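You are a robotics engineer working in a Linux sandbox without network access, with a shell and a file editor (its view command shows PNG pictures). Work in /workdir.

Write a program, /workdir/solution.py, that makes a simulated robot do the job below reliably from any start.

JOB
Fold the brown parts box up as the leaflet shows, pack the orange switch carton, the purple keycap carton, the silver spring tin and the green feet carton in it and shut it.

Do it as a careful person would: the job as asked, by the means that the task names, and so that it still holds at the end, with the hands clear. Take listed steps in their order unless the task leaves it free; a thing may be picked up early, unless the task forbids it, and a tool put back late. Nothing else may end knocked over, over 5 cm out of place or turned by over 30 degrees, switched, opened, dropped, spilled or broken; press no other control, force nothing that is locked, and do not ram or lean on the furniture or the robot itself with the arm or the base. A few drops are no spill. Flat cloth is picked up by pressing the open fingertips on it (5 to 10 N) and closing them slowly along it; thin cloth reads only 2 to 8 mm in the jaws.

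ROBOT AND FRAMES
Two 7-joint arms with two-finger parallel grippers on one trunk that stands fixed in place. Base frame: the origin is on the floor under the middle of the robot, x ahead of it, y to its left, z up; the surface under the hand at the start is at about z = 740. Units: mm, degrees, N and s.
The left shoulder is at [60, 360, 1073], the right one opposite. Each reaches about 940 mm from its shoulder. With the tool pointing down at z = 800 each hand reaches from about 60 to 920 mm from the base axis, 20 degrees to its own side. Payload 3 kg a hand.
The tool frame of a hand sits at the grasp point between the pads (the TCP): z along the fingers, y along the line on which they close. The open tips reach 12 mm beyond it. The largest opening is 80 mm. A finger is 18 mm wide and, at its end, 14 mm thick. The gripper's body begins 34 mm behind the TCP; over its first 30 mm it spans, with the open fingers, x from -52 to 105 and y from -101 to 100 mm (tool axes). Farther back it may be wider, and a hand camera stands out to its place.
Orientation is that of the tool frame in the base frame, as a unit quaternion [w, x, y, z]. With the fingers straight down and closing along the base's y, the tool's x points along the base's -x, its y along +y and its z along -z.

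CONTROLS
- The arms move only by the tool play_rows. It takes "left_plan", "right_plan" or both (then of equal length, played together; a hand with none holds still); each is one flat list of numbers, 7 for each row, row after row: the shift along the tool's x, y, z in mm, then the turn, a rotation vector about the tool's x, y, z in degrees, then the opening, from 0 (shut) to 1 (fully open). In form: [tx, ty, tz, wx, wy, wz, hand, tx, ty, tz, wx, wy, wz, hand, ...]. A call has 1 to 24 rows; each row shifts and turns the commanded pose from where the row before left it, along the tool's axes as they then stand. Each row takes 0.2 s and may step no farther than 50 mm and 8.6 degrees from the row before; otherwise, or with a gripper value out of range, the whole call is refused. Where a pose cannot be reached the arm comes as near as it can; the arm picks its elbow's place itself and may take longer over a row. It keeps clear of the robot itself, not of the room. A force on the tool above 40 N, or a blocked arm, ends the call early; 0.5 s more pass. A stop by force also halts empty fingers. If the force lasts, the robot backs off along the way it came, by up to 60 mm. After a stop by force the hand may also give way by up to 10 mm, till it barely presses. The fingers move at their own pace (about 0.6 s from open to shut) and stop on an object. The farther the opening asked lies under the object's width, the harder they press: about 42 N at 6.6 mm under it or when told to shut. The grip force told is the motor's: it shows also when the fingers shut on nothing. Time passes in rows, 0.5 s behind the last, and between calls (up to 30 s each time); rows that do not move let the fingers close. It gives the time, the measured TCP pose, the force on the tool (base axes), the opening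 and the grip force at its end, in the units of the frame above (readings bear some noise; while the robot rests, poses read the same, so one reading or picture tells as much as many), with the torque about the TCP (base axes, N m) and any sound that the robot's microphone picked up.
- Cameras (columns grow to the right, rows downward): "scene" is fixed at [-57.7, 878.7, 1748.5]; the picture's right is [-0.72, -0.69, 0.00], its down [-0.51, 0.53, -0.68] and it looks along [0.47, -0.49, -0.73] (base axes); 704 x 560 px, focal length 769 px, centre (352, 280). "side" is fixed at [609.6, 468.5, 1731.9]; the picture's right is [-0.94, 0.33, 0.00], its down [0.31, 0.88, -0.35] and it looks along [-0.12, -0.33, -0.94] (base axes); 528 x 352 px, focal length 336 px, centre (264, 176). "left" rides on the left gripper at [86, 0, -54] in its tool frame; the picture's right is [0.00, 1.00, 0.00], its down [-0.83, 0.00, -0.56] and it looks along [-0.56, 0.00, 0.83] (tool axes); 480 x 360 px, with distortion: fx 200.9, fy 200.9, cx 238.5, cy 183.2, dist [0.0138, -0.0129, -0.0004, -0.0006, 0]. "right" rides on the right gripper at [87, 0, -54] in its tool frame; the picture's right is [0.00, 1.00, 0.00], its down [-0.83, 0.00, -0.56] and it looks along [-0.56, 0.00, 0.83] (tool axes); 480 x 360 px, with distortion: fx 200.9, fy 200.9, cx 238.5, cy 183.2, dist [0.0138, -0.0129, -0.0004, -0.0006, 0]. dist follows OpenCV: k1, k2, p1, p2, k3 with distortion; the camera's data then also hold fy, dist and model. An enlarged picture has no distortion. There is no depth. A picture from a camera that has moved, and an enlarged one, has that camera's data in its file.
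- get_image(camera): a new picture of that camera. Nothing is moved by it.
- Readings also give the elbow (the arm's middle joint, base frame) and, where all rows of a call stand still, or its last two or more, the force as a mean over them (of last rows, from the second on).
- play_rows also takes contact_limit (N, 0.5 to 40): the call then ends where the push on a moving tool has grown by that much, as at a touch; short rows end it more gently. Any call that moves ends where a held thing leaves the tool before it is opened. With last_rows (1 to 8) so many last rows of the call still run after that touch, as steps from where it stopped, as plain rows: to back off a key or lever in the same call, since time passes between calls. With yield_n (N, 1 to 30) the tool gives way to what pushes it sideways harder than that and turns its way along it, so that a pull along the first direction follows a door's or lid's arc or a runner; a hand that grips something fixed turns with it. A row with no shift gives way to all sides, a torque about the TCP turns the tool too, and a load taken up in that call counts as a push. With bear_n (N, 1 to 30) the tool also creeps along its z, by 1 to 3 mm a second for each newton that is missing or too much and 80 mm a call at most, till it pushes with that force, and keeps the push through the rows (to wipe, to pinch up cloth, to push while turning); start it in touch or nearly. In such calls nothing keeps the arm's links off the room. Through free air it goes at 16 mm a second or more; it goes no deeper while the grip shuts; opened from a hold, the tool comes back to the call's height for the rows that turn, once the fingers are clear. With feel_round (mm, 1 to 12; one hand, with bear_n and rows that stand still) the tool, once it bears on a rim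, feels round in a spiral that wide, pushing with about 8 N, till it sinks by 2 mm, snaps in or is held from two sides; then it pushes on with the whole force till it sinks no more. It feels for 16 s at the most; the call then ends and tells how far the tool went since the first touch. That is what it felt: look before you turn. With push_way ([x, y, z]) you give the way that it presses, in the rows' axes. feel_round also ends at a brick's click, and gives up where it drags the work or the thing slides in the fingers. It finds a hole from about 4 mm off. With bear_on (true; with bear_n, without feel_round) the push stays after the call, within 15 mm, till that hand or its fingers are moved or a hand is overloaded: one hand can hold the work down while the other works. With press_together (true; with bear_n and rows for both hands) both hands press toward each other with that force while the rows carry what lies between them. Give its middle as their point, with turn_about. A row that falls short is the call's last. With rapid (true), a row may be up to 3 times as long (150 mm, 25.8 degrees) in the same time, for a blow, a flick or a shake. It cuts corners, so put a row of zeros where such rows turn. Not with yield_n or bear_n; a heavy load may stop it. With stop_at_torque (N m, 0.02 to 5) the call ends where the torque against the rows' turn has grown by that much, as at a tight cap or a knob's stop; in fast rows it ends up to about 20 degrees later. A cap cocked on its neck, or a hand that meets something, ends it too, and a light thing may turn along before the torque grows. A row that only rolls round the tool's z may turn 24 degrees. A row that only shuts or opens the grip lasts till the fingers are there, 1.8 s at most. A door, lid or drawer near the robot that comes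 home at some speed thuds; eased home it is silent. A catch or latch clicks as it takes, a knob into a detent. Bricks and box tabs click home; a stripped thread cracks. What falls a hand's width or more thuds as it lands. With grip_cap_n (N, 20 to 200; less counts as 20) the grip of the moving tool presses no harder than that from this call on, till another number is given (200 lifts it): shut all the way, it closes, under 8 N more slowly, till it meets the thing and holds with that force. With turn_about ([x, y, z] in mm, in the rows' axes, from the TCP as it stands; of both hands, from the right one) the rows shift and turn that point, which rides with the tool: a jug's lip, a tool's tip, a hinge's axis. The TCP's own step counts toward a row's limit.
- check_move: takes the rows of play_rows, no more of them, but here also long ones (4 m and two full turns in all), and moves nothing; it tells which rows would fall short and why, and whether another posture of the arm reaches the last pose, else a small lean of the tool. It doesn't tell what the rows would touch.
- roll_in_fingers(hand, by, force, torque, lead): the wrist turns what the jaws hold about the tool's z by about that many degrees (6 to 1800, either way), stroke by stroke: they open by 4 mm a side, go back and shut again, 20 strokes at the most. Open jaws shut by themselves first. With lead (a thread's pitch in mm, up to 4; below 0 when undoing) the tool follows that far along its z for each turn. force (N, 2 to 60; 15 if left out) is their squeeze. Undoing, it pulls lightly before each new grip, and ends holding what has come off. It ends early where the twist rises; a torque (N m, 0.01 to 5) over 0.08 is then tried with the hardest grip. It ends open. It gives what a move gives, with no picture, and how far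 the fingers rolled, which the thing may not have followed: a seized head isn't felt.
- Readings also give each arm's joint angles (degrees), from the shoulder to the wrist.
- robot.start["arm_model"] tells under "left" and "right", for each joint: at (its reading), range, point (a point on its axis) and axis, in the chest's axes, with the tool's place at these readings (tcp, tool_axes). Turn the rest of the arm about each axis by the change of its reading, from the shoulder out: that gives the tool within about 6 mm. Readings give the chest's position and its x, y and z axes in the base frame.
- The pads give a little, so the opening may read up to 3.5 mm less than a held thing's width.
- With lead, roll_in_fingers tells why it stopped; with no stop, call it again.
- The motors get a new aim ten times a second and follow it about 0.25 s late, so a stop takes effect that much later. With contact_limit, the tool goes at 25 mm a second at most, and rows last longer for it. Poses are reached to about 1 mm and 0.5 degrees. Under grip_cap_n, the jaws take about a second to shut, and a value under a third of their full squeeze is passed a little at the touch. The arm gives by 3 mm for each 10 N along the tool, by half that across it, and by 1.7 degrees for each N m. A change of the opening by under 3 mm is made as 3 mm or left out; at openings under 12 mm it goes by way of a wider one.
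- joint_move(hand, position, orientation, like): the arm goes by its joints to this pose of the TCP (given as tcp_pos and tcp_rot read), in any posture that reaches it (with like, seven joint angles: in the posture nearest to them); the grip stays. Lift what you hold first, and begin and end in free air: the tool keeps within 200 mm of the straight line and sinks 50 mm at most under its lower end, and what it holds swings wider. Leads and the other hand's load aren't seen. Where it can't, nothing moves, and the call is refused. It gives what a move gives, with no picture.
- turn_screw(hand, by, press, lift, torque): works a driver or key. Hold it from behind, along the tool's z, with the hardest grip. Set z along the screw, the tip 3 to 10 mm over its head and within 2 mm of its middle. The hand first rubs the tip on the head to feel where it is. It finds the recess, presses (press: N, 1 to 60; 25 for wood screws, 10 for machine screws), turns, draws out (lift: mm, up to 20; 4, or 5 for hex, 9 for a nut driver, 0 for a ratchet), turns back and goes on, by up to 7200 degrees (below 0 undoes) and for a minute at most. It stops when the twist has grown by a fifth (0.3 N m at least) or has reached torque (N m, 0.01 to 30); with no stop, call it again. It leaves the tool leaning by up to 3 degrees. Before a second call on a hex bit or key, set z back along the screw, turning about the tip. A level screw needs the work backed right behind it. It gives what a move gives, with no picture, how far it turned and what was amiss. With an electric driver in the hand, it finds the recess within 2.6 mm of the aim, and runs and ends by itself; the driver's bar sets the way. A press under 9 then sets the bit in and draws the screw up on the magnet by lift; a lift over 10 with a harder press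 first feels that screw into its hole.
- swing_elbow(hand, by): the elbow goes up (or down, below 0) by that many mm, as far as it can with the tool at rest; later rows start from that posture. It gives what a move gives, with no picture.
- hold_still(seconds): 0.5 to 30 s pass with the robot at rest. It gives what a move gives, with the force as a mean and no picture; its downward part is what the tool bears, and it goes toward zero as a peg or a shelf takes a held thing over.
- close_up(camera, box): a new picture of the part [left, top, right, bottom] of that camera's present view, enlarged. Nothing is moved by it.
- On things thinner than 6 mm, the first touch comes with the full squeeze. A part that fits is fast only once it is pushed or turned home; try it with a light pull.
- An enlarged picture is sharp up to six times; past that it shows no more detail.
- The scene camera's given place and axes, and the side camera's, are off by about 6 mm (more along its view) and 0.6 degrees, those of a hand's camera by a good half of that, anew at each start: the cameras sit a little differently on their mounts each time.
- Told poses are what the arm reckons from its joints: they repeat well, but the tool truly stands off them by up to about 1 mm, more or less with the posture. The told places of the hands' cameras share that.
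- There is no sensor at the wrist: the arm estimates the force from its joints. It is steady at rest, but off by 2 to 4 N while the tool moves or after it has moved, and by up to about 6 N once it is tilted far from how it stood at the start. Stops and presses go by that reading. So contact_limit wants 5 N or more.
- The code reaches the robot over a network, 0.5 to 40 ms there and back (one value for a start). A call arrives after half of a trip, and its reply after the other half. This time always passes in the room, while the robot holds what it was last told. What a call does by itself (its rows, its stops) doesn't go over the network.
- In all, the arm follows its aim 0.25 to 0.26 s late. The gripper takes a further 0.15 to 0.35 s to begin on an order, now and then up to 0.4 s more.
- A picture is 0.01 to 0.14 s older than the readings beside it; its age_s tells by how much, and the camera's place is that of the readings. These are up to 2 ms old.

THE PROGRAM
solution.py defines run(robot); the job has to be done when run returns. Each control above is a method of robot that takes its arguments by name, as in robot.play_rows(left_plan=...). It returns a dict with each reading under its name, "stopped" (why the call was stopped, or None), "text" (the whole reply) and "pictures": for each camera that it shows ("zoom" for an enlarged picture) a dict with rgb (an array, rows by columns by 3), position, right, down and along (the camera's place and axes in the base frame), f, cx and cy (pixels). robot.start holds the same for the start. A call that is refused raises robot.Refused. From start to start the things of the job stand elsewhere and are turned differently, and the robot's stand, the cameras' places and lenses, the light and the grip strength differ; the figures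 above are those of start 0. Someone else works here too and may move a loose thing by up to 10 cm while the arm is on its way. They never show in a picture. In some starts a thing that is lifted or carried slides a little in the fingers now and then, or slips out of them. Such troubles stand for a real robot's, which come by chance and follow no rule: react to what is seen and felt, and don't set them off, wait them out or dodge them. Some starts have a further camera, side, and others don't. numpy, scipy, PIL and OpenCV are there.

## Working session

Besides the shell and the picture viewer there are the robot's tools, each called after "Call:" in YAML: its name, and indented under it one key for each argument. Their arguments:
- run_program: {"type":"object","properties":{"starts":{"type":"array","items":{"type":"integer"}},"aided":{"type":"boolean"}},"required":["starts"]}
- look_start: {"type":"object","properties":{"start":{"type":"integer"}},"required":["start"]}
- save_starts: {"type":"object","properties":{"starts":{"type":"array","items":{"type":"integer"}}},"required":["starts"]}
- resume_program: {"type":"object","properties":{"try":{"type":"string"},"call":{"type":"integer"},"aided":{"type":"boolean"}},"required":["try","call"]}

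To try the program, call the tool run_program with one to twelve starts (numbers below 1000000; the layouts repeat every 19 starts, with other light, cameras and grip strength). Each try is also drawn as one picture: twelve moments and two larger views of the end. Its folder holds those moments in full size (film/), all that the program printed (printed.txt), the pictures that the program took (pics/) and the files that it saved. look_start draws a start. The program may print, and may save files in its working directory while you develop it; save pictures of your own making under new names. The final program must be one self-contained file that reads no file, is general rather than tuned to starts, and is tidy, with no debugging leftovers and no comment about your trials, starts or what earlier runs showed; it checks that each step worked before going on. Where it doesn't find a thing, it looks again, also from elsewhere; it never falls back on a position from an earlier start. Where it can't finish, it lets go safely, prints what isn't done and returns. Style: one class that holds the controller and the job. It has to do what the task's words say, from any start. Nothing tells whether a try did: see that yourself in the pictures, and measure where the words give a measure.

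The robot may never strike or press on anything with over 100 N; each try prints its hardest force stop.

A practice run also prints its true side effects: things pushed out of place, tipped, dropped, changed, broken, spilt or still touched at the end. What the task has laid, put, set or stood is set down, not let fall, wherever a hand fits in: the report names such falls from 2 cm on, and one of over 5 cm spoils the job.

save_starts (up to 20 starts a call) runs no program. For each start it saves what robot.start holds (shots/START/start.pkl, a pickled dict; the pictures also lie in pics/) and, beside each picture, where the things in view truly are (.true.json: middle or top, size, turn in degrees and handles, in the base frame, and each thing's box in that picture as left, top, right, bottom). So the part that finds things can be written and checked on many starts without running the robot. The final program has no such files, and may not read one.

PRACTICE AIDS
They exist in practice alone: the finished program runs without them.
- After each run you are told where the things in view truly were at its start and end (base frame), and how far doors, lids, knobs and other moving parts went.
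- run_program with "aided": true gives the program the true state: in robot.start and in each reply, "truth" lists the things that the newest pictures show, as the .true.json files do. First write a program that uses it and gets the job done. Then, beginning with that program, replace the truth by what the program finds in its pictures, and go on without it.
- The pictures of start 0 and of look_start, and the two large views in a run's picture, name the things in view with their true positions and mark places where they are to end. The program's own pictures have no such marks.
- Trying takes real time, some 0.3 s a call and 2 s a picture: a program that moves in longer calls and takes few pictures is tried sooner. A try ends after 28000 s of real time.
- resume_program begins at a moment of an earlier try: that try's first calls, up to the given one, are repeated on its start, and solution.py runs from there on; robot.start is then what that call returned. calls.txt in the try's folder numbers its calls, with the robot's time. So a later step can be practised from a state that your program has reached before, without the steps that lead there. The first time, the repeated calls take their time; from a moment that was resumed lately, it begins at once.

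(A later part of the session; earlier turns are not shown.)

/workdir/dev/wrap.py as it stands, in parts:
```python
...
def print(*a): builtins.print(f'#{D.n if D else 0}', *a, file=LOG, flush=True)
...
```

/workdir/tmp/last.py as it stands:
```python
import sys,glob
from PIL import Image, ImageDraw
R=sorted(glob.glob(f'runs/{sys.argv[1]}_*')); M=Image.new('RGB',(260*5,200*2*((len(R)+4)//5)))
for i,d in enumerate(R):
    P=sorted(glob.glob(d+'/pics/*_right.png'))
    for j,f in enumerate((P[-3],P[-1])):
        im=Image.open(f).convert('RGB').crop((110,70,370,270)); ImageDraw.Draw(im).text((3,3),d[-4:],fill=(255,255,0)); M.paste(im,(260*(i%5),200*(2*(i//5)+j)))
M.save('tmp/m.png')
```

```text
truly, at the start (base frame, mm): brown parts box middle [544.0, 266.0, 741.0], turned 169.0 degrees; orange switch carton middle [445.0, -135.0, 754.0], turned -63.0 degrees; brown parts box inside top [543.0, 265.0, 743.0], turned 169.0 degrees; purple keycap carton middle [414.0, -253.0, 753.0], turned -70.0 degrees; silver spring tin middle [374.0, -161.0, 753.0], turned -66.0 degrees; green feet carton middle [485.0, -227.0, 753.0], turned -60.0 degrees; blue order tray middle [428.0, -192.0, 746.0], turned -66.0 degrees; brown parts box left side middle [663.0, 242.0, 741.0], turned to 0.0 degrees (shut 90.0, open 0.0); brown parts box back wall middle [527.0, 182.0, 741.0], turned to -0.0 degrees (shut 90.0, open 0.0); brown parts box left back ear middle [645.0, 158.0, 741.0], turned to 0.0 degrees (shut 90.0, open 0.0); brown parts box front wall middle [561.0, 351.0, 741.0], turned to -0.0 degrees (shut 90.0, open 0.0); brown parts box left front ear middle [680.0, 328.0, 741.0], turned to -0.0 degrees (shut 90.0, open 0.0); brown parts box lid middle [511.0, 102.0,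 741.0], turned to -0.0 degrees (shut 90.0, open 0.0); brown parts box left lid wing middle [618.0, 78.0, 741.0], turned to 0.0 degrees (shut 90.0, open 0.0); brown parts box wall top middle [566.0, 378.0, 741.0], turned to -0.0 degrees (shut 90.0, open 0.0); brown parts box right side middle [425.0, 290.0, 741.0], turned to 0.0 degrees (shut 90.0, open 0.0)
truly, at the end (base frame, mm): brown parts box middle [497.0, 149.0, 741.0], turned -24.0 degrees; brown parts box inside top [498.0, 150.0, 743.0], turned -24.0 degrees; purple keycap carton middle [489.0, 130.0, 752.0], turned -24.0 degrees; silver spring tin middle [554.0, 123.0, 752.0], turned -68.0 degrees; brown parts box wall top middle [474.0, 95.0, 791.0], turned to 88.1 degrees (shut 90.0, open 0.0); brown parts box right front ear middle [536.0, 68.0, 766.0], turned to 89.6 degrees (shut 90.0, open 0.0); brown parts box front wall middle [473.0, 92.0, 766.0], turned to 89.4 degrees (shut 90.0, open 0.0); brown parts box inner wall middle [475.0, 99.0, 767.0], turned to 91.1 degrees (shut 90.0, open 0.0); brown parts box lid flap middle [477.0, 103.0, 765.0], turned to 84.7 degrees (shut 90.0, open 0.0); brown parts box lid middle [500.0, 155.0, 788.0], turned to 95.0 degrees (shut 90.0, open 0.0); brown parts box right lid wing middle [583.0, 117.0, 770.0], turned to 91.0 degrees (shut 90.0, open 0.0); brown parts box right side middle [586.0, 110.0, 766.0], turned to 89.7 degrees (shut 90.0, open 0.0); brown parts box left front ear middle [412.0, 122.0, 766.0], turned to 89.6 degrees (shut 90.0, open 0.0); brown parts box left back ear middle [457.0, 230.0, 766.0], turned to 89.5 degrees (shut 90.0, open 0.0); brown parts box back wall middle [522.0, 206.0, 766.0], turned to 87.6 degrees (shut 90.0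, open 0.0); brown parts box right back ear middle [584.0, 175.0, 766.0], turned to 89.5 degrees (shut 90.0, open 0.0)
truly, parts that move: brown parts box left side turns from 90 (shut) to 0 (open) degrees: 0 at the start, 0 to 139.1 on the way, 89.7 at the end; brown parts box back wall turns from 90 (shut) to 0 (open) degrees: -0 at the start, -1.1 to 90.9 on the way, 87.6 at the end; brown parts box left back ear turns from 90 (shut) to 0 (open) degrees: 0 at the start, -9.4 to 144.8 on the way, 89.5 at the end; brown parts box front wall turns from 90 (shut) to 0 (open) degrees: -0 at the start, -0 to 90.7 on the way, 89.4 at the end; brown parts box left front ear turns from 90 (shut) to 0 (open) degrees: -0 at the start, -9.4 to 145.1 on the way, 89.6 at the end; brown parts box lid turns from 90 (shut) to 0 (open) degrees: -0 at the start, -0.5 to 95 on the way, 95 at the end; brown parts box left lid wing turns from 90 (shut) to 0 (open) degrees: 0 at the start, 0 to 152.3 on the way, 89.2 at the end; brown parts box wall top turns from 90 (shut) to 0 (open) degrees: -0 at the start, -0 to 93.1 on the way, 88.1 at the end
The box is folded, packed and shut.

start 9025: the program ran to its end; ended at 979 s after 592 calls; force stops 0; side effects: none; picture: runs/168_start9025/film.png
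truly, at the start (base frame, mm): brown parts box middle [546.0, 277.0, 741.0], turned -4.0 degrees; orange switch carton middle [519.0, -182.0, 754.0], turned 157.0 degrees; brown parts box inside top [546.0, 278.0, 743.0], turned -4.0 degrees; purple keycap carton middle [467.0, -73.0, 753.0], turned 150.0 degrees; silver spring tin middle [557.0, -116.0, 753.0], turned 154.0 degrees; green feet carton middle [429.0, -139.0, 753.0], turned 160.0 degrees; blue order tray middle [495.0, -129.0, 746.0], turned 154.0 degrees; brown parts box right side middle [667.0, 268.0, 741.0], turned to 0.0 degrees (shut 90.0, open 0.0); brown parts box right back ear middle [673.0, 353.0, 741.0], turned to 0.0 degrees (shut 90.0, open 0.0); brown parts box right front ear middle [660.0, 181.0, 741.0], turned to -0.0 degrees (shut 90.0, open 0.0); brown parts box back wall middle [552.0, 363.0, 741.0], turned to -0.0 degrees (shut 90.0, open 0.0); brown parts box front wall middle [540.0, 191.0, 741.0], turned to -0.0 degrees (shut 90.0, open 0.0); parts box leaflet middle [891.0, 271.0, 873.0], turned -97.0 degrees; brown parts box wall top middle [538.0, 163.0, 741.0], turned to -0.0 degrees (shut 90.0, open 0.0); brown parts box right lid wing middle [668.0, 438.0, 741.0], turned to 0.0 degrees (shut 90.0, open 0.0); brown parts box lid middle [558.0, 443.0, 741.0], turned to -0.0 degrees (shut 90.0, open 0.0)
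truly, at the end (base frame, mm): brown parts box middle [502.0, 149.0, 741.0], turned -24.0 degrees; orange switch carton middle [511.0, 174.0, 753.0], turned -24.0 degrees; purple keycap carton middle [492.0, 131.0, 752.0], turned 156.0 degrees; silver spring tin middle [559.0, 122.0, 752.0], turned 155.0 degrees; green feet carton middle [443.0, 176.0, 752.0], turned 66.0 degrees; brown parts box wall top middle [478.0, 95.0, 791.0], turned to 88.4 degrees (shut 90.0, open 0.0); brown parts box right front ear middle [540.0, 68.0, 766.0], turned to 89.6 degrees (shut 90.0, open 0.0); brown parts box front wall middle [477.0, 92.0, 766.0], turned to 89.4 degrees (shut 90.0, open 0.0); brown parts box inner wall middle [480.0, 98.0, 767.0], turned to 90.8 degrees (shut 90.0, open 0.0); brown parts box lid flap middle [482.0, 102.0, 768.0], turned to 86.3 degrees (shut 90.0, open 0.0); brown parts box lid middle [505.0, 155.0, 789.0], turned to 93.5 degrees (shut 90.0, open 0.0); brown parts box right lid wing middle [588.0, 115.0, 771.0], turned to 89.1 degrees (shut 90.0, open 0.0); brown parts box right side middle [590.0, 109.0, 766.0], turned to 89.4 degrees (shut 90.0, open 0.0); brown parts box left front ear middle [417.0, 122.0, 766.0], turned to 89.6 degrees (shut 90.0, open 0.0); brown parts box left back ear middle [462.0, 230.0, 766.0], turned to 89.4 degrees (shut 90.0, open 0.0); blue order tray middle [495.0, -129.0, 746.0], turned 154.0 degrees
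truly, parts that move: brown parts box right side turns from 90 (shut) to 0 (open) degrees: 0 at the start, 0 to 138.5 on the way, 89.4 at the end; brown parts box right back ear turns from 90 (shut) to 0 (open) degrees: 0 at the start, -8.2 to 145.7 on the way, 89.4 at the end; brown parts box right front ear turns from 90 (shut) to 0 (open) degrees: -0 at the start, -8.2 to 144.1 on the way, 89.6 at the end; brown parts box back wall turns from 90 (shut) to 0 (open) degrees: -0 at the start, -1 to 90.6 on the way, 87.8 at the end; brown parts box front wall turns from 90 (shut) to 0 (open) degrees: -0 at the start, -0 to 91.2 on the way, 89.4 at the end; brown parts box wall top turns from 90 (shut) to 0 (open) degrees: -0 at the start, -0 to 92.4 on the way, 88.4 at the end; brown parts box right lid wing turns from 90 (shut) to 0 (open) degrees: 0 at the start, 0 to 151.7 on the way, 89.1 at the end; brown parts box lid turns from 90 (shut) to 0 (open) degrees: -0 at the start, -0.4 to 93.5 on the way, 93.5 at the end
The box is folded, packed and shut.
```

```bash
cd /workdir && python3 tmp/last.py 168 && cmp solution.py solution_168.py && cmp solution.py runs/168_start9025/solution.py && echo "final file = tried file"; grep -c "" solution.py; grep -n -i "truth\|pickle\|open('\|trial run\|start [0-9]" solution.py
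```

```text
final file = tried file
1548
```

View /workdir/tmp/m.png

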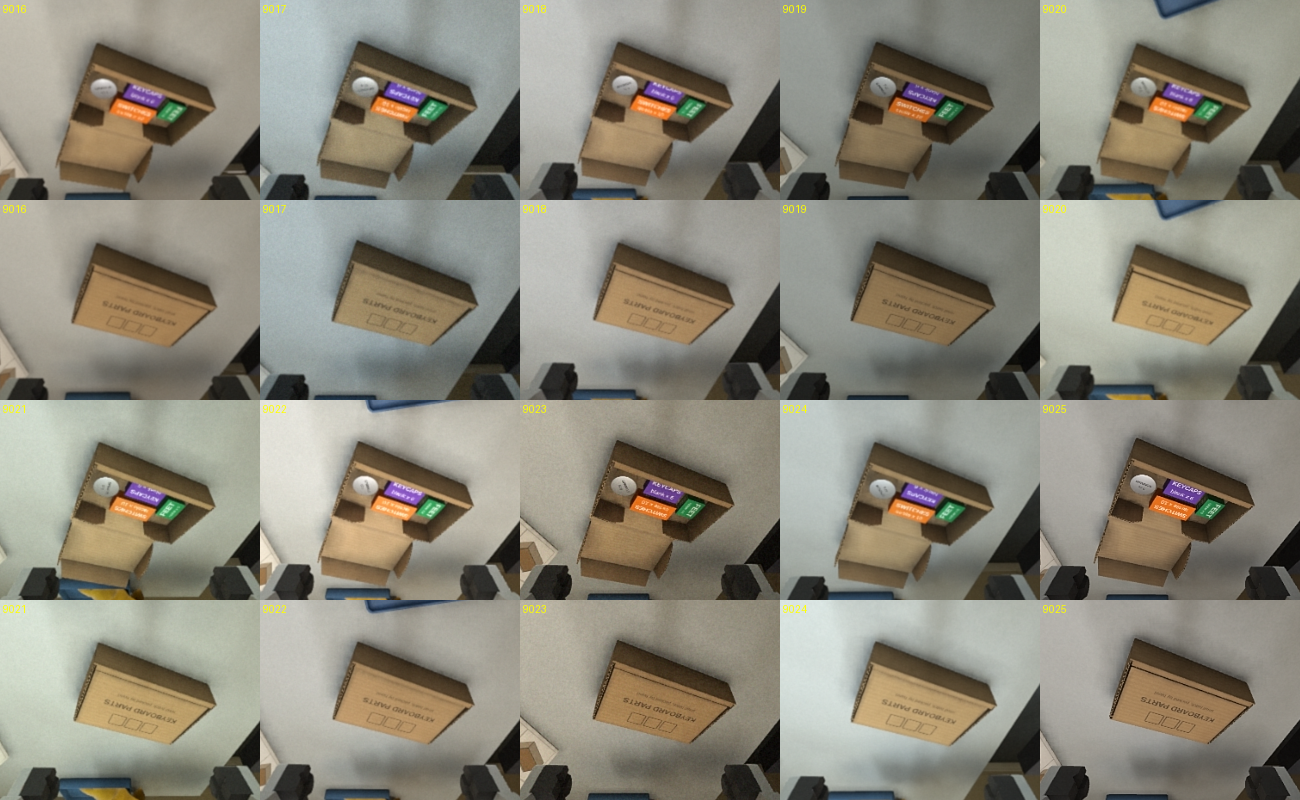

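```bash
cd /workdir && cmp solution.py solution_168.py && echo "identical to tried build" && python3 -c "import ast;t=ast.parse(open('solution.py').read());print('classes:',[n.name for n in t.body if isinstance(n,ast.ClassDef)]);print('functions:',[n.name for n in t.body if isinstance(n,ast.FunctionDef)])" && wc -l solution.py && grep -nE "open\(|imwrite|pickle|truth|np\.(load|save)" solution.py; echo "grep done"
```

```text
identical to tried build
classes: ['Role', 'Setback', 'Impasse', 'BoxPacker']
functions: ['vec', 'other', 'circle', 'heading', 'wrap', 'rot', 'rotvec', 'tool', 'tip', 'pad', 'against', 'shifted', 'row', 'prism', 'block', 'blank', 'gripper', 'body', 'top_face', 'run']
1548 solution.py
1234:    def is_laid_open(self):
grep done
```

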